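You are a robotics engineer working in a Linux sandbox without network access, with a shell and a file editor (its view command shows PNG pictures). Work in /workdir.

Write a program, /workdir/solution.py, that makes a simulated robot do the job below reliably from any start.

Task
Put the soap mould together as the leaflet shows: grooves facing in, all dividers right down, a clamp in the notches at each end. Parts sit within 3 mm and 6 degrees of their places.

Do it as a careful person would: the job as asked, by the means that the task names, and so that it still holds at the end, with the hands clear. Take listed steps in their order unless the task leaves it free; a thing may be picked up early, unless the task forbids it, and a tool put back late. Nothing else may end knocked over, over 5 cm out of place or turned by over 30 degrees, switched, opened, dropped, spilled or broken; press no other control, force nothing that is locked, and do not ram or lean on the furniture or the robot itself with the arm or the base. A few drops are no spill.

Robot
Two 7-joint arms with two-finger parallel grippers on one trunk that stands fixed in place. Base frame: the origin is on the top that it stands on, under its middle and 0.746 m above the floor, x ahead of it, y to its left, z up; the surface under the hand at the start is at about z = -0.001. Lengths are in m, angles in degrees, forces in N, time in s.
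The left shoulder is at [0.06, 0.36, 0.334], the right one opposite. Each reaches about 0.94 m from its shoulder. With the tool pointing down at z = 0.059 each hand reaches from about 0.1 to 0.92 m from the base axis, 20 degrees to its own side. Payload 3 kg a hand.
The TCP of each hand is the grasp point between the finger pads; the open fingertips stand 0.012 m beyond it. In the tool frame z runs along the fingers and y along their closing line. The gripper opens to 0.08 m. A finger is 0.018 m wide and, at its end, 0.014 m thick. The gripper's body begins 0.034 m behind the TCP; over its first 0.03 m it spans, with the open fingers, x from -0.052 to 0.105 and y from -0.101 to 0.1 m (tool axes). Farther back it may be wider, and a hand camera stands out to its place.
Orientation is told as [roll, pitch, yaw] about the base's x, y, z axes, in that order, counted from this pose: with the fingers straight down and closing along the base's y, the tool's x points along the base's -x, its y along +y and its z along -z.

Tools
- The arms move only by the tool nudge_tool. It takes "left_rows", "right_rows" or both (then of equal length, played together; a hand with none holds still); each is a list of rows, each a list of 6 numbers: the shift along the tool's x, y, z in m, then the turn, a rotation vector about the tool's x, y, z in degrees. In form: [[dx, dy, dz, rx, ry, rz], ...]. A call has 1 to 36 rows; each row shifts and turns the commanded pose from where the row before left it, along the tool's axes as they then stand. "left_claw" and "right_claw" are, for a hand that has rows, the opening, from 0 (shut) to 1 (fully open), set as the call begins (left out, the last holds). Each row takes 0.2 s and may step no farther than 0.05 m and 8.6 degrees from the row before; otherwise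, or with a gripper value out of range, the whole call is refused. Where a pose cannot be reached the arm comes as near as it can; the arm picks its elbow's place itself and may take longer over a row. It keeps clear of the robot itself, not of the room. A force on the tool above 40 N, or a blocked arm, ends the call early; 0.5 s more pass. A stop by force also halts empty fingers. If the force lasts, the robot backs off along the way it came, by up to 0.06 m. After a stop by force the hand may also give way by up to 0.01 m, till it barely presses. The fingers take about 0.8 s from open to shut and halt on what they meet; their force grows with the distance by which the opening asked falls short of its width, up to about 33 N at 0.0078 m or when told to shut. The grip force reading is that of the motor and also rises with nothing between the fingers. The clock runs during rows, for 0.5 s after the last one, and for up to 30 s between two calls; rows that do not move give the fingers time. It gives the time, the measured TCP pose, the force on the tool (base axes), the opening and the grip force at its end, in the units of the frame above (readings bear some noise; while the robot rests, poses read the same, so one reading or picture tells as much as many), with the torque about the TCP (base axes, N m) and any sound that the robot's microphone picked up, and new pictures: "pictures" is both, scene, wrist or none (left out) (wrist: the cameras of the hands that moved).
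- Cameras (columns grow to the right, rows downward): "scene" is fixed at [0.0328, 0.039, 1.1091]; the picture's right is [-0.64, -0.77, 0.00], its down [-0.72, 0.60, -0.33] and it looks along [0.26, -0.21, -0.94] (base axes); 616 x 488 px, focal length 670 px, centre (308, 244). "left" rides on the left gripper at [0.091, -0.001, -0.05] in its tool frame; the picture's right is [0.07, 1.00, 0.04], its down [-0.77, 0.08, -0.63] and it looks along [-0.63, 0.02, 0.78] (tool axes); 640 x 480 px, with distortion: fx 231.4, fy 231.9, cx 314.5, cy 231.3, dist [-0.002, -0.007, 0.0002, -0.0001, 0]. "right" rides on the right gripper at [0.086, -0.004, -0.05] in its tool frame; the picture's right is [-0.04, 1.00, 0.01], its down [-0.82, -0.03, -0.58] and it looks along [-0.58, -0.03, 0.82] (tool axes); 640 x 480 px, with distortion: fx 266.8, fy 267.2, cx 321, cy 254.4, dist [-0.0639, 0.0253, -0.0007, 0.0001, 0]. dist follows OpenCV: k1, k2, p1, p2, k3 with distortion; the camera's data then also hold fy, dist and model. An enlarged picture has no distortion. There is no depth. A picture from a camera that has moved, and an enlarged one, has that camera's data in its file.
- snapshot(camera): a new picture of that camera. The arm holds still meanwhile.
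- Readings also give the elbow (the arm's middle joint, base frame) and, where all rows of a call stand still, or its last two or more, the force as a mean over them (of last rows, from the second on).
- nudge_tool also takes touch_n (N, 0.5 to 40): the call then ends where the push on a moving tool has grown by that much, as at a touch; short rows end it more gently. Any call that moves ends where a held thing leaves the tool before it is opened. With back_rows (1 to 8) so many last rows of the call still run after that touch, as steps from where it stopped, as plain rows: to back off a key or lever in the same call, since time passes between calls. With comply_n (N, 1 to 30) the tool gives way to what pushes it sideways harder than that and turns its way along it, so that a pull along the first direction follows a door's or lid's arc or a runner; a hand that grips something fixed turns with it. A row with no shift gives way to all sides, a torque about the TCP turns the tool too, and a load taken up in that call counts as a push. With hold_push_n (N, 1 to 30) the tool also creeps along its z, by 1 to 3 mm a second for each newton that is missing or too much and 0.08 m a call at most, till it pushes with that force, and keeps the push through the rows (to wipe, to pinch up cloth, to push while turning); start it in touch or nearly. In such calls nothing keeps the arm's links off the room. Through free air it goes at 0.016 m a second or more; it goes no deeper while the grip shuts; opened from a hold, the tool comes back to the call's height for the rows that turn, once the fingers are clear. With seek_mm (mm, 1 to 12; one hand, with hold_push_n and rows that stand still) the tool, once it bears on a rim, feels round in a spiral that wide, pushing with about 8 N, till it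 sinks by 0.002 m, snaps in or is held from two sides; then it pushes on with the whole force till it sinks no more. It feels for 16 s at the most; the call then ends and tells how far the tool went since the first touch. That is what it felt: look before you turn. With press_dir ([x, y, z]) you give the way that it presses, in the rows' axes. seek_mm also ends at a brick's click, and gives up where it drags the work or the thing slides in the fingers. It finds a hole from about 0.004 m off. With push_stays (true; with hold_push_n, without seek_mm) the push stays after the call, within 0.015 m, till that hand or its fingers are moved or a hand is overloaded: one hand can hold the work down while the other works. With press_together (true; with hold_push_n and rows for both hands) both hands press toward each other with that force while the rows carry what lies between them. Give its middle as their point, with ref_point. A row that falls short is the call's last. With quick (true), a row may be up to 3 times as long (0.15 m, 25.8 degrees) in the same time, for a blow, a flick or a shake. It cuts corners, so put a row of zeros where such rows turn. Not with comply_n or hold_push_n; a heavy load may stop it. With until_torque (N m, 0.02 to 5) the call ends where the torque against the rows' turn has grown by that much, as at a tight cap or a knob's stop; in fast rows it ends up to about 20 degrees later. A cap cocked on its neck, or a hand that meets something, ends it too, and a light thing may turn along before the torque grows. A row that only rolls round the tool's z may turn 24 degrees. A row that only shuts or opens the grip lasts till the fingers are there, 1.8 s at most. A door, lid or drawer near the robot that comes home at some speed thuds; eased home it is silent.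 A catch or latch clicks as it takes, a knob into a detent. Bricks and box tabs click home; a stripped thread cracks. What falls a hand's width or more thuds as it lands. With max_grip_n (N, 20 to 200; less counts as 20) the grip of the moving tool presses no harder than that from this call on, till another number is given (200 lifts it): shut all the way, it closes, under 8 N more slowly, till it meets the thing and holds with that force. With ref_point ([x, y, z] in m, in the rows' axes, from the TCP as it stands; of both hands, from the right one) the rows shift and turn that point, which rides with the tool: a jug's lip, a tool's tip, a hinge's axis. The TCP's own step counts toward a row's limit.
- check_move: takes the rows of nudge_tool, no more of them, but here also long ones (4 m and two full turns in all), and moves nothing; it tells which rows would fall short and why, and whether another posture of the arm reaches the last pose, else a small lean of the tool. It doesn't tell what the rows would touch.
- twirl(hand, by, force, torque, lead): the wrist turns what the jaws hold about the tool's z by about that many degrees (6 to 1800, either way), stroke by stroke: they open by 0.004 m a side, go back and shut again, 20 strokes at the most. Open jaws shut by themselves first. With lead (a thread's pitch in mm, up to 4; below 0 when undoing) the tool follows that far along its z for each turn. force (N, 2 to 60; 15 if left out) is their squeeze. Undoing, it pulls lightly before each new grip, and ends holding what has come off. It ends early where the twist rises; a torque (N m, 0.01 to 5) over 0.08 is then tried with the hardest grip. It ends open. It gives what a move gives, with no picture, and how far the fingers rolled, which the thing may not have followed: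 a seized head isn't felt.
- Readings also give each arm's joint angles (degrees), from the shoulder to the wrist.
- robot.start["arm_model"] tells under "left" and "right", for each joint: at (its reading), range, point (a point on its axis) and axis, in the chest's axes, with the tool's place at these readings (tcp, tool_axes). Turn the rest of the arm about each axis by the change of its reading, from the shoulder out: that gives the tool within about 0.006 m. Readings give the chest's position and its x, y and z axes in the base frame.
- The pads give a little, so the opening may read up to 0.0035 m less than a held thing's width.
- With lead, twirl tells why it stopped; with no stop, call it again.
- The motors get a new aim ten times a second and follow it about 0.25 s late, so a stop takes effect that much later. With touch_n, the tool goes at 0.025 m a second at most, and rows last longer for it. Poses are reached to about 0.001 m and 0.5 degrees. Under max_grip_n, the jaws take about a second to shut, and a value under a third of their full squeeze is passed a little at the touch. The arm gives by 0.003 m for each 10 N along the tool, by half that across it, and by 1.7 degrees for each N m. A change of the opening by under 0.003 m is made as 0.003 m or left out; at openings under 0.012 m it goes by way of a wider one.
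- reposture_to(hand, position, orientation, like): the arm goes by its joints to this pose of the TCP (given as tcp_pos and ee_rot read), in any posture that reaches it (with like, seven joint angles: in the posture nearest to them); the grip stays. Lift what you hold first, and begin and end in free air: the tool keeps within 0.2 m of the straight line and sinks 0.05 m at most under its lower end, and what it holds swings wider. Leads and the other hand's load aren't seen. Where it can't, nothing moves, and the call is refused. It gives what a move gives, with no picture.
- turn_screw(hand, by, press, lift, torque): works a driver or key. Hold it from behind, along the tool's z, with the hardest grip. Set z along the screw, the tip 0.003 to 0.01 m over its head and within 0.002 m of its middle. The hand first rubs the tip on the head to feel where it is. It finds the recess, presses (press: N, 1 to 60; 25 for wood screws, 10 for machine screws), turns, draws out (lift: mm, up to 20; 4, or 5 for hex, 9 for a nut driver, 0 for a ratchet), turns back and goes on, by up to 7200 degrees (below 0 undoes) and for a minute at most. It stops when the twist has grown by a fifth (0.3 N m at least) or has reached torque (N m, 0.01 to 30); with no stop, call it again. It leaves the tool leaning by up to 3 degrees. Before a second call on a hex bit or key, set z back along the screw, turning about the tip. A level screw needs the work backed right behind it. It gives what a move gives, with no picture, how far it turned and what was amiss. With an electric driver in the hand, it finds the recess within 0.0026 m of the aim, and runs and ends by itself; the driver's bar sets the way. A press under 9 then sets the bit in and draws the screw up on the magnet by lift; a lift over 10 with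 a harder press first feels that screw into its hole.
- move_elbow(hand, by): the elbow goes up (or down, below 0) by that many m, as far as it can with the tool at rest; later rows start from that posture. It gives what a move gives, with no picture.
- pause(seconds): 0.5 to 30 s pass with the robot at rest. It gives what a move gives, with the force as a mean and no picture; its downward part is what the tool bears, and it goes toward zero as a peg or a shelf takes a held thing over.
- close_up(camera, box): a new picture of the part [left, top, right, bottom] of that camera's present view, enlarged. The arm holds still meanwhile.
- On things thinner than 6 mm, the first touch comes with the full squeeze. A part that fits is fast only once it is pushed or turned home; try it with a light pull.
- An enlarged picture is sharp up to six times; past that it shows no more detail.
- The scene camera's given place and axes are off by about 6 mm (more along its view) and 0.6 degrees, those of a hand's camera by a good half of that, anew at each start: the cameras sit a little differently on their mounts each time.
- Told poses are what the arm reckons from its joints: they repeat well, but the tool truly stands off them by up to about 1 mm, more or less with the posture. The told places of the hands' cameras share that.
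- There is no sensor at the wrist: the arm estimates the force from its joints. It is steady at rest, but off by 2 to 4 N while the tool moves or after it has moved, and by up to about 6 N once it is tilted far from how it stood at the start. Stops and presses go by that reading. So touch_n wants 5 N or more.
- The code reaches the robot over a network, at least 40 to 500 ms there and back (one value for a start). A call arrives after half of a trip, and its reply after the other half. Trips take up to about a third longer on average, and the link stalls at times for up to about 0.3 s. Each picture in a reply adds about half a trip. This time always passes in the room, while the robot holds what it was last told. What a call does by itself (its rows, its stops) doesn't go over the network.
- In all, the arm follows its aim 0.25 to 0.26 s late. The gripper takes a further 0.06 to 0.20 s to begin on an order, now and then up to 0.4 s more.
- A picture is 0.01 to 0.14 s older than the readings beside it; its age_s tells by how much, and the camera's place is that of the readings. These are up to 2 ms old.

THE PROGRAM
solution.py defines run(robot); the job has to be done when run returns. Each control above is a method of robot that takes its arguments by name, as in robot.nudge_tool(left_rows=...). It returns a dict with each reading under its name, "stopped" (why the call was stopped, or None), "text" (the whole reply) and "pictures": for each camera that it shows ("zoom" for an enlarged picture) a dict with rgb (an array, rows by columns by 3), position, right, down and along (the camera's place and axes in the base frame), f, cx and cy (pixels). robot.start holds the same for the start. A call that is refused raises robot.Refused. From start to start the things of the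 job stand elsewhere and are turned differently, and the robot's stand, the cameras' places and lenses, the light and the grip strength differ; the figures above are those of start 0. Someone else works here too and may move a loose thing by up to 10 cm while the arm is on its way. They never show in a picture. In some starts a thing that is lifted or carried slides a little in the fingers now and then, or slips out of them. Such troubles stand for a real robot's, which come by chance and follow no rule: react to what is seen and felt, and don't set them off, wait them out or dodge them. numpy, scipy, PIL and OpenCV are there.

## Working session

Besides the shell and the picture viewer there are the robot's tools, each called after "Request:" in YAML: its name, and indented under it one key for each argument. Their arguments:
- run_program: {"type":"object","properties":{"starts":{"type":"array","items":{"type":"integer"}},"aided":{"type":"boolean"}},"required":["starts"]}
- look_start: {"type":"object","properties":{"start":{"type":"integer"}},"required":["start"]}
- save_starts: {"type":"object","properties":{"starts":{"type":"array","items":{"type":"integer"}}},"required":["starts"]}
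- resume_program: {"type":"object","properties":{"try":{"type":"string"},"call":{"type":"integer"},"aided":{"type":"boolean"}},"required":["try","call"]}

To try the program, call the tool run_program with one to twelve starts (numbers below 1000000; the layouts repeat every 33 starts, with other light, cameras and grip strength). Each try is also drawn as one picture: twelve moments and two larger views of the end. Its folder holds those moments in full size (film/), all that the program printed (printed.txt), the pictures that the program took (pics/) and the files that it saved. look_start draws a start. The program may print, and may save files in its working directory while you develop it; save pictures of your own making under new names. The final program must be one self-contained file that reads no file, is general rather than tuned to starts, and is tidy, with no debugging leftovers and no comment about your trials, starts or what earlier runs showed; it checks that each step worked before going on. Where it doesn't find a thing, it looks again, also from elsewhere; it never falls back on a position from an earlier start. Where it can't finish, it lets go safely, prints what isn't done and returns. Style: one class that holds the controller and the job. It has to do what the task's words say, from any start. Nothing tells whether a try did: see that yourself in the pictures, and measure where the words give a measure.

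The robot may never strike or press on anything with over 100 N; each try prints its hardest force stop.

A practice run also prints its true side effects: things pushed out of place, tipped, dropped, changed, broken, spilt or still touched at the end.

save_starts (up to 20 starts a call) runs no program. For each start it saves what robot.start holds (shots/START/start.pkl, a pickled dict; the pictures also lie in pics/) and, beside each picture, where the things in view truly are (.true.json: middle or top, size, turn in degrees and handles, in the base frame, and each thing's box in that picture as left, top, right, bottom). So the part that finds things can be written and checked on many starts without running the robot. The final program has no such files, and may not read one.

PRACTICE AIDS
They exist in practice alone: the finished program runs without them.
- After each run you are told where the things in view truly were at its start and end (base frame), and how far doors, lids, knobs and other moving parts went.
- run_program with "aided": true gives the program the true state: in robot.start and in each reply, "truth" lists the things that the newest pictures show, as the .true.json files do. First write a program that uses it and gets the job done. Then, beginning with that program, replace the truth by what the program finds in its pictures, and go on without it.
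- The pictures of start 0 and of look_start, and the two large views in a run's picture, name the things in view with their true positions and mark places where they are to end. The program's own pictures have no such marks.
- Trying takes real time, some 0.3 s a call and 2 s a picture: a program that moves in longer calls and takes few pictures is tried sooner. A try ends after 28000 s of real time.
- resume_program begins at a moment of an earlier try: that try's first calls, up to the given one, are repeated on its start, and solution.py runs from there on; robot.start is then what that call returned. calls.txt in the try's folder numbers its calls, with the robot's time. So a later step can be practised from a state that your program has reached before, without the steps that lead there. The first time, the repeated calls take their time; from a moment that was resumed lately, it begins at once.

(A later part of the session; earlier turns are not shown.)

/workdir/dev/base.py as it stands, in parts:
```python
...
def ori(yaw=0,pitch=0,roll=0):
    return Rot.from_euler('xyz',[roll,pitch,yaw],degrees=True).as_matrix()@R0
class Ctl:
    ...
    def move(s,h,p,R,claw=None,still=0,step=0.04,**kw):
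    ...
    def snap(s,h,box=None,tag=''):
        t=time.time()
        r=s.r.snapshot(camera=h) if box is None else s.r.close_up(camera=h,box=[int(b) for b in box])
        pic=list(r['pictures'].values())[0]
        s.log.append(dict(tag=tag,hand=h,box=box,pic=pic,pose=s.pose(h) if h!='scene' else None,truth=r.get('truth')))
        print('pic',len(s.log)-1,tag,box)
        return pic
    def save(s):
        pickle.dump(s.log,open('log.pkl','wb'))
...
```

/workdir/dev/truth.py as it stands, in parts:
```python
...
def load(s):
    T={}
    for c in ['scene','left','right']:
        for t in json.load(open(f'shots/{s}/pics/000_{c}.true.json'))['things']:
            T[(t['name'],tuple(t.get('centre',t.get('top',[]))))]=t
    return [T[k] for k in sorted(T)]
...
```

View /workdir/dev/a.png

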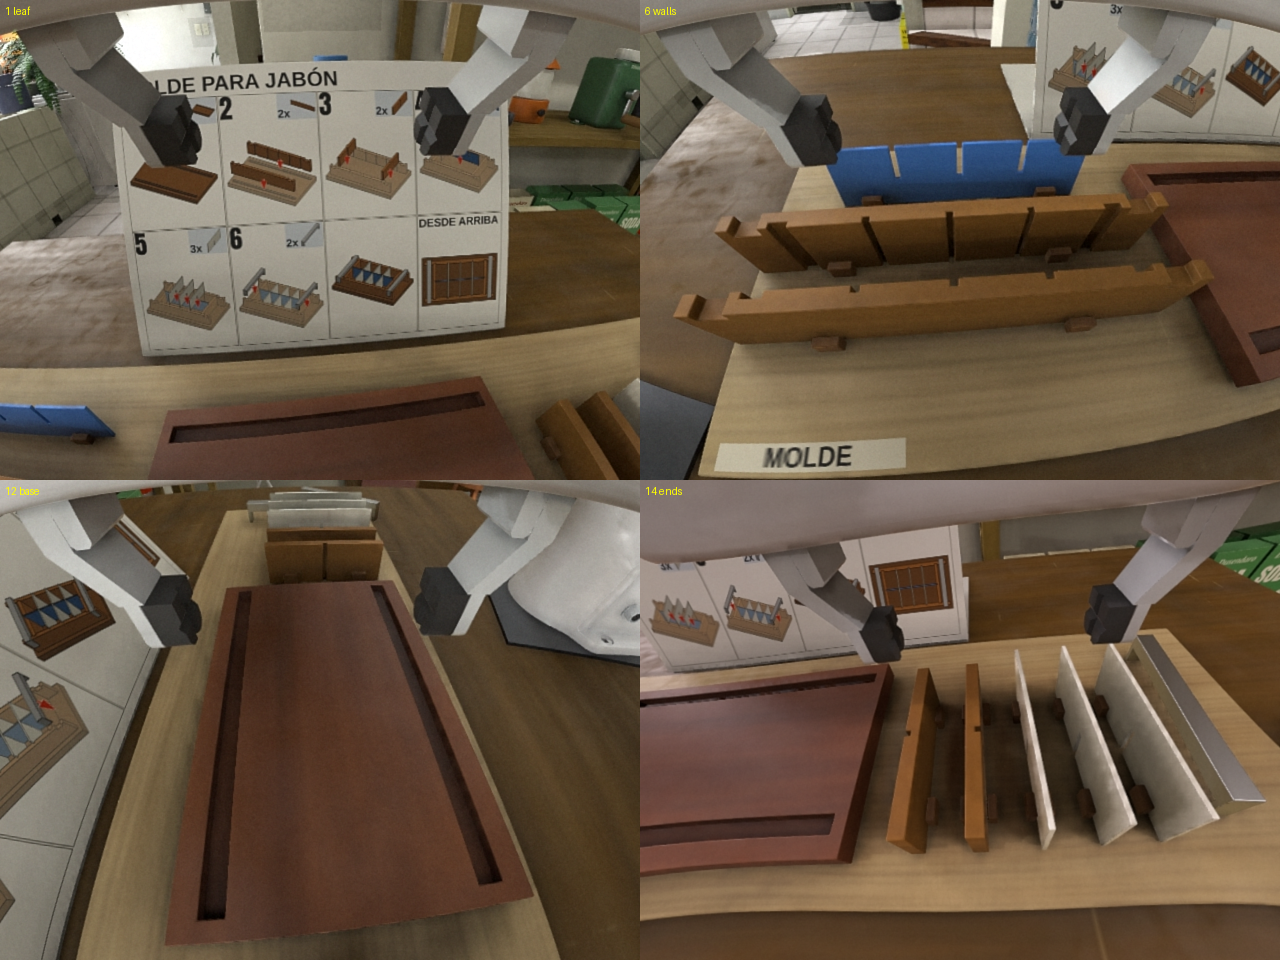

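View /workdir/dev/b.png

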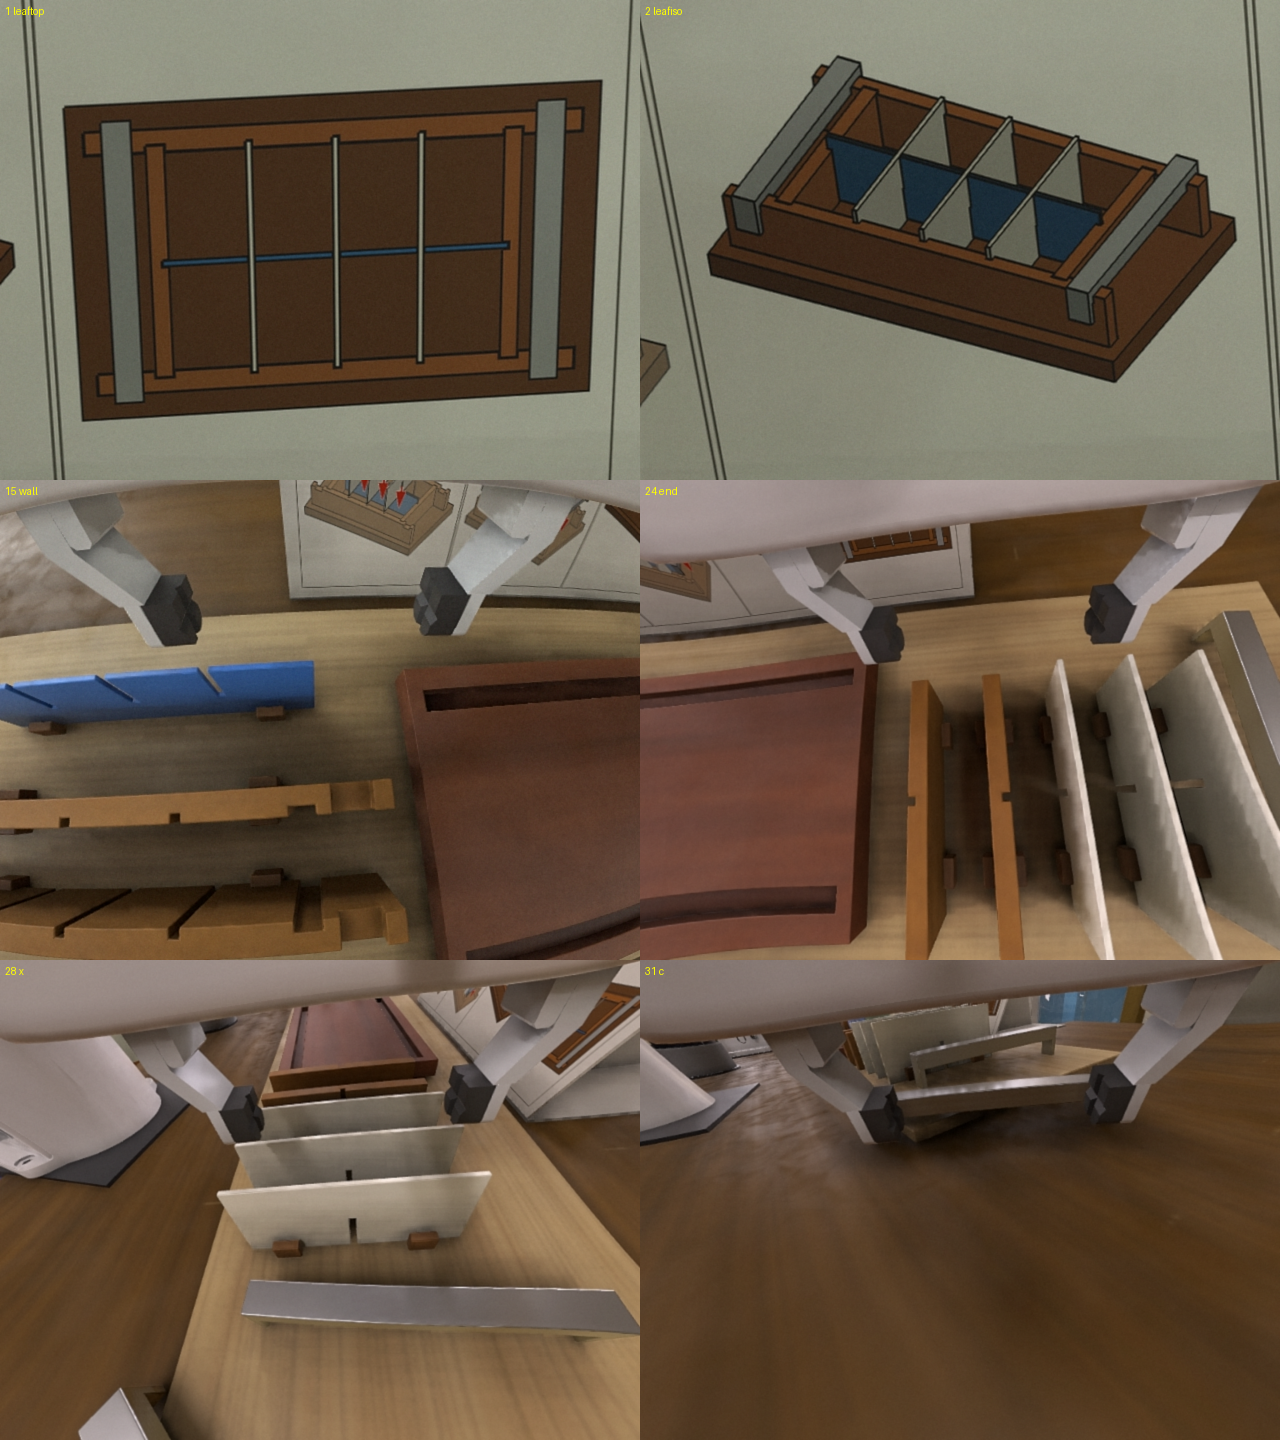

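```bash
cd /workdir; cat dev/t2.py; python dev/t2.py; cut -c1-150 runs/009_start2/printed.txt | head -50; head -20 runs/009_start2/calls.txt | cut -c1-200
```

```text
import pickle,numpy as np,cv2,glob
from scipy.spatial.transform import Rotation as Rot
np.set_printoptions(precision=2,suppress=True,linewidth=200,floatmode='fixed',sign=' ')
L=pickle.load(open(sorted(glob.glob('runs/*'))[-1]+'/log.pkl','rb'))
def C(l): p=l['pic'];return p['position'],np.array([p['right'],p['down'],p['along']]).T
def d(a,b): return np.r_[(np.array(a[0])-b[0])*1e3,np.degrees(Rot.from_matrix(a[1]@b[1].T).as_rotvec())]
ref=L[5]
def ortho(l):
    c,R=C(ref);xs,ys=np.meshgrid(np.arange(.23,.43,.0003),np.arange(-.17,-.03,.0003));P=(np.dstack([xs,ys,xs*0+.027])-c)@R
    p=l['pic'];return cv2.remap(cv2.cvtColor(p['rgb'],cv2.COLOR_RGB2GRAY),(P[...,:2]/P[...,2:]*p['f']+[p['cx'],p['cy']]).astype('f4'),None,1).astype('f4')
for i,l in enumerate(L):
    o=''
    if i>5:
        _,W=cv2.findTransformECC(ortho(ref),ortho(l),np.eye(2,3,dtype='f4'),cv2.MOTION_EUCLIDEAN,(3,100,1e-6),None,5)
        o=np.r_[-(W@[333,167,1]-[333,167])*.3,-np.degrees(W[1,0])]
    print(d(l['cmd'],ref['cmd'])[[0,1,2,5]],'read',d(l['pose'],ref['pose'])[[0,1,2,5]],'cam',d(C(l),C(ref)),'img',o)
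[  0.00   0.00  10.00   0.00] read [ 0.10  0.30  9.90  0.00] cam [ 0.10  0.20  9.90 -0.00 -0.02  0.00] img 
[ 0.00  0.00  8.00  0.00] read [-0.10 -0.20  8.30  0.00] cam [ 0.30 -0.40  8.40  0.01  0.00  0.00] img 
[ 0.00  0.00  6.00  0.00] read [ 0.00 -0.30  6.00  0.00] cam [ 0.20 -0.50  5.80 -0.00  0.01  0.01] img 
[ 0.00  0.00  4.00  0.00] read [ 0.00 -0.30  3.50  0.00] cam [ 0.00 -0.20  3.70  0.00  0.01  0.01] img 
[ 0.00  0.00  2.00  0.00] read [ 0.00  0.00  2.10  0.00] cam [ 0.10 -0.30  2.40  0.01 -0.01  0.01] img 
[ 0.00  0.00  0.00  0.00] read [ 0.00  0.00  0.00  0.00] cam [ 0.00  0.00  0.00  0.00 -0.00 -0.00] img 
[ 0.20  0.00  0.00  0.00] read [ 0.00  0.00  0.00  0.00] cam [ 0.00  0.00  0.00 -0.00  0.00  0.00] img [ 0.03 -0.01 -0.00]
[ 0.40  0.00  0.00  0.00] read [ 0.00  0.00  0.00  0.00] cam [ 0.00  0.00  0.00 -0.00  0.00  0.00] img [ 0.02 -0.00  0.00]
[ 0.60  0.00  0.00  0.00] read [ 0.00  0.00  0.00  0.00] cam [ 0.00  0.00  0.00 -0.00  0.00  0.00] img [ 0.02 -0.00  0.00]
[ 0.80  0.00  0.00  0.00] read [ 1.00 -0.10 -0.20  0.00] cam [ 1.10 -0.60  0.00  0.01  0.01  0.00] img [ 0.86  0.07 -0.02]
[ 1.00  0.00  0.00  0.00] read [ 0.90 -0.10 -0.20  0.00] cam [ 1.10 -0.60  0.10  0.01  0.00 -0.00] img [ 0.87  0.05 -0.02]
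[ 1.20  0.00  0.00  0.00] read [ 0.90 -0.10 -0.20  0.00] cam [ 1.10 -0.60  0.10  0.00  0.00 -0.00] img [ 0.85  0.05 -0.02]
[ 1.00  0.00  0.00  0.00] read [ 0.90 -0.10 -0.20  0.00] cam [ 1.10 -0.60  0.10  0.01  0.00 -0.00] img [ 0.85  0.05 -0.02]
[ 0.80  0.00  0.00  0.00] read [ 0.90 -0.10 -0.20  0.00] cam [ 1.10 -0.60  0.10  0.01  0.00 -0.00] img [ 0.85  0.05 -0.03]
[ 0.60  0.00  0.00  0.00] read [ 0.90 -0.10 -0.20  0.00] cam [ 1.10 -0.60  0.10  0.01  0.00 -0.00] img [ 0.86  0.06 -0.02]
[ 0.40  0.00  0.00  0.00] read [-0.10 -0.10 -0.20  0.00] cam [ 0.10 -0.30  0.00  0.01 -0.02 -0.01] img [-0.04  0.01  0.01]
[ 0.20  0.00  0.00  0.00] read [ 0.00 -0.10 -0.10  0.00] cam [ 0.20 -0.30  0.00  0.01 -0.01 -0.00] img [ 0.01 -0.02  0.00]
[ 0.00  0.00  0.00  0.00] read [ 0.00 -0.20 -0.10  0.00] cam [ 0.20 -0.30  0.00  0.01 -0.01 -0.00] img [ 0.03 -0.01  0.01]
[ 0.00  0.30  0.00  0.00] read [ 0.00 -0.20 -0.10  0.00] cam [ 0.20 -0.30  0.00  0.01 -0.01 -0.00] img [ 0.01 -0.01  0.00]
[ 0.00  0.60  0.00  0.00] read [ 0.00 -0.20 -0.10  0.00] cam [ 0.20 -0.30  0.00  0.01 -0.01 -0.00] img [ 0.02  0.00  0.00]
[ 0.00  0.90  0.00  0.00] read [ 0.20  1.00 -0.10  0.00] cam [ 0.40  0.90  0.00  0.02 -0.00  0.01] img [ 0.38  0.39 -0.05]
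[ 0.00  1.20  0.00  0.00] read [ 0.20  0.90 -0.10  0.00] cam [ 0.30  0.80  0.00  0.03  0.00  0.01] img [ 0.35  0.37 -0.05]
[ 0.00  0.90  0.00  0.00] read [ 0.20  0.90 -0.10  0.00] cam [ 0.30  0.80  0.00  0.02  0.00  0.01] img [ 0.35  0.37 -0.05]
[ 0.00  0.60  0.00  0.00] read [ 0.20  0.90 -0.10  0.00] cam [ 0.30  0.80  0.00  0.02  0.00  0.01] img [ 0.38  0.35 -0.04]
[ 0.00  0.30  0.00  0.00] read [-0.20 -0.40 -0.20  0.00] cam [ 0.10 -0.30 -0.20 -0.00  0.01  0.01] img [-0.01 -0.02  0.01]
[ 0.00  0.00  0.00  0.00] read [-0.20 -0.30 -0.20  0.00] cam [ 0.10 -0.20 -0.10 -0.00  0.01  0.01] img [ 0.03 -0.01  0.01]
[ 0.00  0.00  0.00  0.10] read [-0.20 -0.30 -0.20  0.00] cam [ 0.10 -0.20 -0.10 -0.00  0.01  0.02] img [ 0.02  0.00  0.02]
[ 0.00  0.00  0.00  0.20] read [-0.20 -0.30 -0.20  0.00] cam [ 0.10 -0.20 -0.10 -0.00  0.01  0.01] img [ 0.02 -0.01  0.02]
[ 0.00  0.00  0.00  0.30] read [-0.20 -0.30 -0.20  0.00] cam [ 0.10 -0.20 -0.10 -0.00  0.01  0.01] img [ 0.01 -0.00  0.02]
[ 0.00  0.00  0.00  0.40] read [-0.20 -0.30 -0.30  0.50] cam [-0.70 -0.40 -0.20  0.01  0.01  0.50] img [ 0.14 -0.49  0.47]
[ 0.00  0.00  0.00  0.50] read [-0.20 -0.30 -0.30  0.50] cam [-0.70 -0.40 -0.20  0.01  0.01  0.50] img [ 0.17 -0.49  0.46]
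[ 0.00  0.00  0.00  0.60] read [-0.20 -0.30 -0.30  0.50] cam [-0.70 -0.40 -0.20  0.01  0.01  0.50] img [ 0.15 -0.48  0.46]
[ 0.00  0.00  0.00  0.70] read [-0.20 -0.30 -0.30  0.50] cam [-0.70 -0.40 -0.20  0.01  0.01  0.50] img [ 0.16 -0.49  0.46]
[ 0.00  0.00  0.00  0.80] read [-0.20 -0.30 -0.30  0.50] cam [-0.70 -0.40 -0.20  0.01  0.01  0.50] img [ 0.16 -0.49  0.46]
[ 0.00  0.00  0.00  0.60] read [-0.20 -0.30 -0.30  0.50] cam [-0.70 -0.40 -0.20  0.01  0.01  0.50] img [ 0.18 -0.49  0.46]
[ 0.00  0.00  0.00  0.40] read [-0.20 -0.30 -0.30  0.50] cam [-0.70 -0.40 -0.20  0.01  0.01  0.50] img [ 0.15 -0.48  0.46]
[ 0.00  0.00  0.00  0.20] read [-0.10 -0.30 -0.30  0.00] cam [ 0.10 -0.20 -0.20  0.01 -0.00  0.00] img [ 0.06  0.01  0.01]
[ 0.00  0.00  0.00  0.00] read [-0.20 -0.30 -0.30  0.00] cam [ 0.10 -0.20 -0.20  0.01 -0.00  0.01] img [ 0.00 -0.01  0.02]
move left [ 0.45 -0.    0.38] err [-0.4  0.4 -0.5] [ 0.  -0.1  0. ] F [0.0, -0.2, 0.3] w 0.08 None [40.4, -4.9, 2.2, 117.2, 0.2, 67.6, 42.6] t 1.8
move left [ 0.33 -0.1   0.12] err [-0.6 -0.4 -0.6] [ 0.12 -0.07 -0.1 ] F [0.4, 0.0, -0.3] w 0.08 None [47.0, 18.0, 12.2, 130.8, -7.4, 31.9, -10.2] t 4
move left [ 0.33 -0.12  0.1 ] err [0.7 0.2 0.3] [ 0.03 -0.1  -0.  ] F [0.4, -0.5, 0.5] w 0.08 None [50.5, 22.6, 9.7, 127.0, -7.4, 30.9, -9.2] t 8.4
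pic 0 t [60, 0, 580, 390]
move left [ 0.33  -0.12   0.098] err [ 0.5 -0.3  0.7] [ 0.03 -0.1  -0.  ] F [0.7, -1.5, 0.0] w 0.08 None [50.6, 22.8, 9.6, 126.9, -7.5, 30.8, -9.1] t 
pic 1 t [60, 0, 580, 390]
move left [ 0.33  -0.12   0.096] err [ 0.6 -0.4  0.4] [ 0.03 -0.1  -0.  ] F [-0.3, -0.9, 0.7] w 0.08 None [50.6, 23.1, 9.6, 126.8, -7.6, 30.5, -9.0] t
pic 2 t [60, 0, 580, 390]
move left [ 0.33  -0.12   0.094] err [ 0.6 -0.4 -0.1] [ 0.03 -0.1  -0.  ] F [-0.1, 0.8, 0.8] w 0.08 None [50.6, 23.4, 9.5, 126.8, -7.7, 30.3, -8.9] t 
pic 3 t [60, 0, 580, 390]
move left [ 0.33  -0.12   0.092] err [ 0.6 -0.1  0.5] [ 0.03 -0.1  -0.  ] F [-0.9, -0.3, 0.7] w 0.08 None [50.7, 23.6, 9.5, 126.8, -7.8, 30.1, -8.9] t
pic 4 t [60, 0, 580, 390]
move left [ 0.33 -0.12  0.09] err [ 0.6 -0.1  0.4] [ 0.03 -0.1  -0.  ] F [0.7, -0.2, 0.4] w 0.08 None [50.7, 23.9, 9.4, 126.8, -7.9, 29.8, -8.8] t 16.
pic 5 t [60, 0, 580, 390]
move left [ 0.3302 -0.12    0.09  ] err [ 0.4 -0.1  0.4] [ 0.03 -0.1  -0.  ] F [0.7, -0.3, 0.7] w 0.08 None [50.7, 23.9, 9.4, 126.8, -7.9, 29.8, -8.8]
pic 6 t [60, 0, 580, 390]
move left [ 0.3304 -0.12    0.09  ] err [ 0.2 -0.1  0.4] [ 0.03 -0.1  -0.  ] F [0.8, -0.4, 0.5] w 0.08 None [50.7, 23.9, 9.4, 126.8, -7.9, 29.8, -8.8]
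pic 7 t [60, 0, 580, 390]
move left [ 0.3306 -0.12    0.09  ] err [ 0.  -0.1  0.4] [ 0.03 -0.1  -0.  ] F [0.7, -0.2, 0.5] w 0.08 None [50.7, 23.9, 9.4, 126.8, -7.9, 29.8, -8.8]
pic 8 t [60, 0, 580, 390]
move left [ 0.3308 -0.12    0.09  ] err [ 0.8 -0.2  0.2] [ 0.03 -0.1  -0.  ] F [0.2, -0.7, 0.6] w 0.08 None [50.6, 24.0, 9.4, 126.6, -7.9, 29.9, -8.9]
pic 9 t [60, 0, 580, 390]
move left [ 0.331 -0.12   0.09 ] err [ 0.5 -0.2  0.2] [ 0.03 -0.1  -0.  ] F [0.1, -0.7, 0.6] w 0.08 None [50.6, 24.0, 9.4, 126.6, -7.9, 29.9, -8.9] t 
pic 10 t [60, 0, 580, 390]
move left [ 0.3312 -0.12    0.09  ] err [ 0.3 -0.2  0.2] [ 0.03 -0.1  -0.  ] F [0.1, -0.8, 0.7] w 0.08 None [50.6, 24.0, 9.4, 126.6, -7.9, 29.9, -8.9]
pic 11 t [60, 0, 580, 390]
move left [ 0.331 -0.12   0.09 ] err [ 0.5 -0.2  0.2] [ 0.03 -0.1  -0.  ] F [0.2, -0.8, 0.6] w 0.08 None [50.6, 24.0, 9.4, 126.6, -7.9, 29.9, -8.9] t 
pic 12 t [60, 0, 580, 390]
move left [ 0.3308 -0.12    0.09  ] err [ 0.7 -0.2  0.2] [ 0.03 -0.1  -0.  ] F [0.0, -0.8, 0.7] w 0.08 None [50.6, 24.0, 9.4, 126.6, -7.9, 29.9, -8.9]
pic 13 t [60, 0, 580, 390]
move left [ 0.3306 -0.12    0.09  ] err [ 0.9 -0.2  0.2] [ 0.03 -0.1  -0.  ] F [0.0, -0.8, 0.6] w 0.08 None [50.6, 24.0, 9.4, 126.6, -7.9, 29.9, -8.9]
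pic 14 t [60, 0, 580, 390]
move left [ 0.3304 -0.12    0.09  ] err [ 0.1 -0.2  0.2] [ 0.03 -0.1  -0.  ] F [-0.1, -0.4, 1.0] w 0.08 None [50.7, 23.9, 9.4, 126.8, -7.9, 29.8, -8.8
pic 15 t [60, 0, 580, 390]
move left [ 0.3302 -0.12    0.09  ] err [ 0.4 -0.2  0.3] [ 0.03 -0.1  -0.  ] F [-0.1, -0.3, 0.7] w 0.08 None [50.7, 23.9, 9.4, 126.8, -7.9, 29.8, -8.8
pic 16 t [60, 0, 580, 390]
move left [ 0.33 -0.12  0.09] err [ 0.6 -0.3  0.3] [ 0.03 -0.1  -0.  ] F [-0.1, -0.6, 0.8] w 0.08 None [50.7, 23.9, 9.4, 126.8, -7.9, 29.8, -8.8] t 32
pic 17 t [60, 0, 580, 390]
move left [ 0.33   -0.1197  0.09  ] err [ 0.6 -0.6  0.3] [ 0.03 -0.1  -0.  ] F [-0.1, -0.5, 0.9] w 0.08 None [50.7, 23.9, 9.4, 126.8, -7.9, 29.8, -8.8
pic 18 t [60, 0, 580, 390]
move left [ 0.33   -0.1194  0.09  ] err [ 0.6 -0.9  0.3] [ 0.03 -0.1  -0.  ] F [-0.1, -0.4, 0.8] w 0.08 None [50.7, 23.9, 9.4, 126.8, -7.9, 29.8, -8.8
pic 19 t [60, 0, 580, 390]
move left [ 0.33   -0.1191  0.09  ] err [0.8 0.  0.3] [ 0.03 -0.1  -0.  ] F [-0.3, -0.4, 0.3] w 0.08 None [50.6, 23.8, 9.4, 126.9, -7.9, 29.7, -8.9] t
pic 20 t [60, 0, 580, 390]
move left [ 0.33   -0.1188  0.09  ] err [ 0.8 -0.4  0.3] [ 0.03 -0.1  -0.  ] F [-0.3, -0.2, 0.3] w 0.08 None [50.6, 23.8, 9.4, 126.9, -7.9, 29.8, -8.9
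pic 21 t [60, 0, 580, 390]
move left [ 0.33   -0.1191  0.09  ] err [ 0.8 -0.1  0.3] [ 0.03 -0.1  -0.  ] F [-0.2, -0.4, 0.1] w 0.08 None [50.6, 23.8, 9.4, 126.9, -7.9, 29.8, -8.9
pic 22 t [60, 0, 580, 390]
move left [ 0.33   -0.1194  0.09  ] err [0.8 0.2 0.3] [ 0.03 -0.1  -0.  ] F [-0.3, -0.3, 0.1] w 0.08 None [50.6, 23.8, 9.4, 126.9, -7.9, 29.8, -8.9] t
pic 23 t [60, 0, 580, 390]
1 1.8 s nudge_tool
2 4.7 s nudge_tool
3 8.4 s nudge_tool
4 8.7 s close_up
5 10.0 s nudge_tool
6 10.2 s close_up
7 11.5 s nudge_tool
8 11.8 s close_up
9 13.0 s nudge_tool
10 13.4 s close_up
11 14.7 s nudge_tool
12 14.9 s close_up
13 16.2 s nudge_tool
14 16.5 s close_up
15 17.5 s nudge_tool
16 17.7 s close_up
17 18.8 s nudge_tool
18 19.1 s close_up
19 20.2 s nudge_tool
20 20.4 s close_up
```

```bash
cd /workdir; cat dev/kin.py dev/base.py > solution.py; cat >> solution.py <<'EOF'
def run(robot):
    c=Ctl(robot)
    h='left'
    c.move(h,[0.45,-0.0,0.38],ori(0))
    c.move(h,[0.33,-0.1,0.12],ori(-75))
    def go(p,R,via=(),**kw):
        rows=[]
        for a,B in list(via)+[(p,R)]:
            rows+=c.rows(h,a,B,**kw); c.cmd[h]=(np.array(a,float),B)
        c.last=robot.nudge_tool(left_rows=rows)
        c.snap(h,[60,0,580,390],'t'); c.log[-1]['cmd']=(p,R); c.log[-1]['q']=c.last['left_joint angles']
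    for z in (0.09,0.088,0.086,0.084,0.082,0.08): go([0.33,-0.12,z],ori(-75),step=0.0021)
    P=np.array([0.33,-0.12,0.08])
    for d in range(9): go(P+[d*15e-5,d*15e-5,0],ori(-75+d*.08),[(P+[0,0,.004],ori(-75))])
    for d in range(9): go(P+[d*15e-5,d*15e-5,0],ori(-75+d*.08),[(P+[-.004,-.004,.004],ori(-78))])
    for d in range(9): go(P+[d*15e-5,d*15e-5,0],ori(-75+d*.08),[(P+[-.004,-.004,.008],ori(-78)),(P+[d*15e-5,d*15e-5,0.004],ori(-75+d*.08))])
    for z in range(6): go(P+[8*15e-5,8*15e-5,-z*.001],ori(-75+8*.08))
    c.save()
EOF
cat > dev/t2.py <<'EOF'
import pickle,numpy as np,cv2,glob
from scipy.spatial.transform import Rotation as Rot
np.set_printoptions(precision=2,suppress=True,linewidth=200,floatmode='fixed',sign=' ')
L=pickle.load(open(sorted(glob.glob('runs/*'))[-1]+'/log.pkl','rb'))
def C(l): p=l['pic'];return p['position'],np.array([p['right'],p['down'],p['along']]).T
def d(a,b): return np.r_[(np.array(a[0])-b[0])*1e3,np.degrees(Rot.from_matrix(a[1]@b[1].T).as_rotvec())]
ref=L[5]
def ortho(l):
    c,R=C(ref);c=c+[0,0,l['cmd'][0][2]-ref['cmd'][0][2]];xs,ys=np.meshgrid(np.arange(.23,.43,.0003),np.arange(-.17,-.05,.0003));P=(np.dstack([xs,ys,xs*0+.027])-c)@R
    p=l['pic'];return cv2.remap(cv2.cvtColor(p['rgb'],cv2.COLOR_RGB2GRAY),(P[...,:2]/P[...,2:]*p['f']+[p['cx'],p['cy']]).astype('f4'),None,1,borderMode=1).astype('f4')
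cv2.imwrite('dev/a.png',ortho(ref))
for i,l in enumerate(L):
    _,W=cv2.findTransformECC(ortho(ref),ortho(l),np.eye(2,3,dtype='f4'),cv2.MOTION_AFFINE,(3,100,1e-6),None,5)
    o=np.r_[-(W@[333,167,1]-[333,167])*.3,np.degrees(W[0,1])]
    print(d(l['cmd'],ref['cmd'])[[0,1,2,5]],'read',d(l['pose'],ref['pose'])[[0,1,2,5]],'cam',d(C(l),C(ref)),'img',o)
EOF
```

```text
(no output)
```

Request:
run_program:
  starts: [2]
  aided: true

```text
start 2: the program ran to its end; ended at 67 s after 80 calls; force stops 0; side effects: none; picture: runs/010_start2/film.png
truly, at the start (base frame, m): soap mould base middle [0.329, -0.147, 0.017], turned -75.0 degrees; long wall middle [0.276, 0.145, 0.032], turned 103.0 degrees; end wall middle [0.358, -0.328, 0.028], turned 13.0 degrees; mould clamp middle [0.428, -0.508, 0.021], turned 98.0 degrees; long wall middle [0.228, 0.134, 0.032], turned -77.0 degrees; end wall middle [0.367, -0.366, 0.028], turned -167.0 degrees; mould clamp middle [0.375, -0.602, 0.01], turned 66.0 degrees; long divider middle [0.331, 0.148, 0.032], turned -77.0 degrees; cross divider middle [0.375, -0.401, 0.032], turned 13.0 degrees; cross divider middle [0.383, -0.435, 0.032], turned 13.0 degrees; cross divider middle [0.392, -0.469, 0.032], turned 13.0 degrees; mould leaflet middle [0.572, -0.093, 0.129], turned -77.0 degrees; carboy pump middle [0.968, -0.051, 0.259], slid to -0.0 (shut 0.0, open 0.03); mould parts board middle [0.345, -0.147, 0.008], turned -77.0 degrees
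truly, at the end (base frame, m): soap mould base middle [0.329, -0.147, 0.017], turned -75.0 degrees; long wall middle [0.276, 0.145, 0.032], turned 103.0 degrees; end wall middle [0.358, -0.328, 0.028], turned 13.0 degrees; mould clamp middle [0.428, -0.508, 0.021], turned 98.0 degrees; long wall middle [0.228, 0.134, 0.032], turned -77.0 degrees; end wall middle [0.367, -0.366, 0.028], turned -167.0 degrees; mould clamp middle [0.375, -0.602, 0.01], turned 66.0 degrees; long divider middle [0.331, 0.148, 0.032], turned -77.0 degrees; cross divider middle [0.375, -0.401, 0.032], turned 13.0 degrees; cross divider middle [0.383, -0.435, 0.032], turned 13.0 degrees; cross divider middle [0.392, -0.469, 0.032], turned 13.0 degrees; mould parts board middle [0.345, -0.147, 0.008], turned -77.0 degrees; mould leaflet middle [0.572, -0.093, 0.129], turned -77.0 degrees
truly, parts that move: carboy pump slides from 0 (shut) to 30 (open) mm: -0 at the start, -0 to -0 on the way, -0 at the end
move left [ 0.45 -0.    0.38] err [-0.4  0.4 -0.5] [ 0.  -0.1  0. ] F [0.0, -0.2, 0.3] w 0.08 None [40.4, -4.9, 2.2, 117.2, 0.2, 67.6, 42.6] t 1.8
move left [ 0.33 -0.1   0.12] err [-0.6 -0.4 -0.6] [ 0.12 -0.07 -0.1 ] F [0.4, 0.0, -0.3] w 0.08 None [47.0, 18.0, 12.2, 130.8, -7.4, 31.9, -10.2] t 4.7
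pic 0 t [60, 0, 580, 390]
pic 1 t [60, 0, 580, 390]
pic 2 t [60, 0, 580, 390]
pic 3 t [60, 0, 580, 390]
pic 4 t [60, 0, 580, 390]
pic 5 t [60, 0, 580, 390]
pic 6 t [60, 0, 580, 390]
pic 7 t [60, 0, 580, 390]
pic 8 t [60, 0, 580, 390]
pic 9 t [60, 0, 580, 390]
pic 10 t [60, 0, 580, 390]
pic 11 t [60, 0, 580, 390]
pic 12 t [60, 0, 580, 390]
pic 13 t [60, 0, 580, 390]
pic 14 t [60, 0, 580, 390]
pic 15 t [60, 0, 580, 390]
pic 16 t [60, 0, 580, 390]
pic 17 t [60, 0, 580, 390]
pic 18 t [60, 0, 580, 390]
pic 19 t [60, 0, 580, 390]
pic 20 t [60, 0, 580, 390]
pic 21 t [60, 0, 580, 390]
pic 22 t [60, 0, 580, 390]
pic 23 t [60, 0, 580, 390]
pic 24 t [60, 0, 580, 390]
pic 25 t [60, 0, 580, 390]
pic 26 t [60, 0, 580, 390]
pic 27 t [60, 0, 580, 390]
pic 28 t [60, 0, 580, 390]
pic 29 t [60, 0, 580, 390]
pic 30 t [60, 0, 580, 390]
pic 31 t [60, 0, 580, 390]
pic 32 t [60, 0, 580, 390]
pic 33 t [60, 0, 580, 390]
pic 34 t [60, 0, 580, 390]
pic 35 t [60, 0, 580, 390]
pic 36 t [60, 0, 580, 390]
pic 37 t [60, 0, 580, 390]
pic 38 t [60, 0, 580, 390]
```

```bash
cd /workdir; python dev/t2.py
```

```text
[  0.00   0.00  10.00   0.00] read [ 0.00 -0.10  9.70  0.00] cam [-0.10 -0.10  9.80  0.02 -0.01  0.01] img [-0.49  2.28 -0.20]
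[ 0.00  0.00  8.00  0.00] read [-0.20  0.00  8.20  0.00] cam [ 0.20 -0.20  8.30  0.01  0.00  0.01] img [-0.18  1.09  0.02]
[ 0.00  0.00  6.00  0.00] read [-0.10 -0.20  6.20  0.00] cam [ 0.10 -0.30  5.90  0.00  0.01  0.01] img [-0.24  1.07 -0.08]
[ 0.00  0.00  4.00  0.00] read [ 0.00 -0.30  3.90  0.00] cam [-0.10 -0.10  4.10  0.00  0.01  0.01] img [-0.25  0.83 -0.12]
[ 0.00  0.00  2.00  0.00] read [-0.10  0.10  1.80  0.00] cam [ 0.10 -0.10  2.20  0.01 -0.01  0.01] img [-0.07 -0.03 -0.06]
[ 0.00  0.00  0.00  0.00] read [ 0.00  0.00  0.00  0.00] cam [ 0.00  0.00  0.00 -0.00  0.00  0.00] img [-0.00  0.00 -0.00]
[ 0.00  0.00  0.00  0.00] read [-0.10 -0.20 -0.60  0.00] cam [ 0.00 -0.20 -0.30  0.00  0.00 -0.00] img [ 0.01  0.12  0.04]
[ 0.15  0.15  0.00  0.08] read [ 0.00 -0.30  0.10  0.00] cam [ 0.00 -0.30  0.10 -0.00  0.00  0.00] img [-0.01 -0.17 -0.01]
[ 0.30  0.30  0.00  0.16] read [ 0.20  0.40 -0.80  0.00] cam [ 0.30  0.40 -0.50  0.01 -0.00  0.02] img [ 0.23  1.04  0.06]
[ 0.45  0.45  0.00  0.24] read [ 0.30  0.60 -0.30  0.00] cam [ 0.50  0.70  0.00  0.01 -0.01  0.02] img [ 0.45  0.70  0.07]
[ 0.60  0.60  0.00  0.32] read [ 0.50  0.40 -0.30  0.00] cam [ 0.50  0.40 -0.10  0.01 -0.01  0.02] img [ 0.45  0.73  0.03]
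[ 0.75  0.75  0.00  0.40] read [ 0.40  0.90 -0.60  0.50] cam [-0.10  0.70 -0.50 -0.01  0.00  0.51] img [ 0.51  1.00  0.56]
[ 0.90  0.90  0.00  0.48] read [ 0.60  1.00 -0.70  0.50] cam [ 0.00  0.70 -0.40 -0.06 -0.04  0.52] img [ 0.82  0.87  0.52]
[ 1.05  1.05  0.00  0.56] read [ 0.90  0.90  0.00  0.50] cam [ 0.30  0.80 -0.20 -0.11 -0.09  0.53] img [ 1.20  0.76  0.52]
[ 1.20  1.20  0.00  0.64] read [ 1.20  0.60  0.30  0.70] cam [ 0.20  0.60 -0.40 -0.14 -0.11  0.66] img [ 1.46  0.50  0.70]
[ 0.00  0.00  0.00  0.00] read [ 0.10 -0.70  0.00  0.10] cam [ 0.30 -0.70  0.10 -0.09  0.17  0.06] img [-0.24 -0.24  0.04]
[ 0.15  0.15  0.00  0.08] read [-0.10 -0.10 -0.10 -0.00] cam [ 0.40  0.20 -0.20 -0.10  0.11 -0.01] img [-0.11  0.39  0.09]
[ 0.30  0.30  0.00  0.16] read [ 0.20  0.20 -0.40  0.00] cam [ 0.60  0.50 -0.10 -0.08  0.11 -0.06] img [ 0.02  0.50 -0.00]
[ 0.45  0.45  0.00  0.24] read [-0.10 -0.30  0.00  0.30] cam [ 0.40 -0.20  0.10 -0.10  0.06  0.32] img [ 0.47  0.05  0.29]
[ 0.60  0.60  0.00  0.32] read [ 0.60  0.70  0.20  0.20] cam [ 0.40  0.80  0.00 -0.15  0.02  0.20] img [ 0.58  0.37  0.19]
[ 0.75  0.75  0.00  0.40] read [ 0.80  0.80 -0.60  0.30] cam [ 0.40  1.00 -0.70 -0.16 -0.02  0.21] img [ 0.60  1.43  0.20]
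[ 0.90  0.90  0.00  0.48] read [ 0.10  0.90  0.30  0.40] cam [ 0.10  0.80 -0.10 -0.22 -0.08  0.37] img [ 0.64  0.58  0.43]
[ 1.05  1.05  0.00  0.56] read [ 1.20  0.80  0.00  0.60] cam [ 0.40  0.60 -0.30 -0.25 -0.08  0.52] img [ 1.12  0.60  0.52]
[ 1.20  1.20  0.00  0.64] read [ 1.20  1.10  0.00  0.50] cam [ 0.90  1.20 -0.10 -0.22  0.38  0.49] img [ 0.44  0.45  0.65]
[ 0.00  0.00  0.00  0.00] read [-0.20 -0.40  0.10 -0.20] cam [ 0.80  0.10 -0.50 -0.23  0.32 -0.28] img [-0.82  0.47 -0.41]
[ 0.15  0.15  0.00  0.08] read [ 0.00  0.10 -0.30  0.20] cam [ 0.20 -0.20  0.30  0.19  0.14  0.15] img [ 0.03  0.24  0.27]
[ 0.30  0.30  0.00  0.16] read [ 0.00  0.40  0.00  0.20] cam [ 0.00  0.10  0.70  0.20  0.11  0.16] img [ 0.05  0.07  0.28]
[ 0.45  0.45  0.00  0.24] read [ 0.20  0.10 -0.50  0.20] cam [ 0.10  0.10 -0.40 -0.15  0.16  0.19] img [-0.08  0.18  0.29]
[ 0.60  0.60  0.00  0.32] read [ 0.50  0.30 -0.20  0.30] cam [ 0.40  0.30 -0.30 -0.16  0.11  0.28] img [ 0.32  0.35  0.35]
[ 0.75  0.75  0.00  0.40] read [ 1.10  0.90 -0.60  0.40] cam [ 0.70  0.70 -0.60 -0.18  0.06  0.40] img [ 0.89  0.55  0.43]
[ 0.90  0.90  0.00  0.48] read [ 1.00  1.00 -0.20  0.50] cam [ 0.30  0.90 -0.40 -0.24 -0.03  0.43] img [ 0.80  0.74  0.55]
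[ 1.05  1.05  0.00  0.56] read [ 1.00  0.90 -0.50  0.30] cam [ 1.00  0.80 -0.40 -0.19  0.39  0.29] img [ 0.23  0.61  0.35]
[ 1.20  1.20  0.00  0.64] read [ 0.90  1.60 -0.30  0.60] cam [ 0.30  1.30  0.00  0.16 -0.09  0.55] img [ 1.36  0.93  0.67]
[ 1.20  1.20  0.00  0.64] read [ 0.80  1.50  0.00  0.60] cam [ 0.30  1.30  0.00  0.15 -0.09  0.54] img [ 1.29  1.26  0.71]
[ 1.20  1.20 -1.00  0.64] read [ 0.80  1.60 -1.30  0.60] cam [ 0.30  1.00 -0.80  0.15 -0.09  0.53] img [ 1.46  0.64  0.58]
[ 1.20  1.20 -2.00  0.64] read [ 1.10  1.40 -2.10  0.60] cam [ 0.10  1.00 -2.00  0.15 -0.10  0.52] img [ 1.75 -0.19  0.70]
[ 1.20  1.20 -3.00  0.64] read [ 0.80  1.60 -3.30  0.60] cam [ 0.20  1.40 -3.20  0.14 -0.09  0.53] img [ 1.80 -0.12  0.64]
[ 1.20  1.20 -4.00  0.64] read [ 1.00  1.50 -4.40  0.60] cam [ 0.50  1.10 -4.00  0.16 -0.10  0.53] img [ 1.76  0.31  0.34]
[ 1.20  1.20 -5.00  0.64] read [ 1.00  1.50 -5.30  0.60] cam [ 0.30  1.00 -5.10  0.15 -0.10  0.53] img [ 1.38  1.86 -0.63][ WARN:0@0.276] global loadsave.cpp:1063 imwrite_ Unsupported depth image for selected encoder is fallbacked to CV_8U.
```

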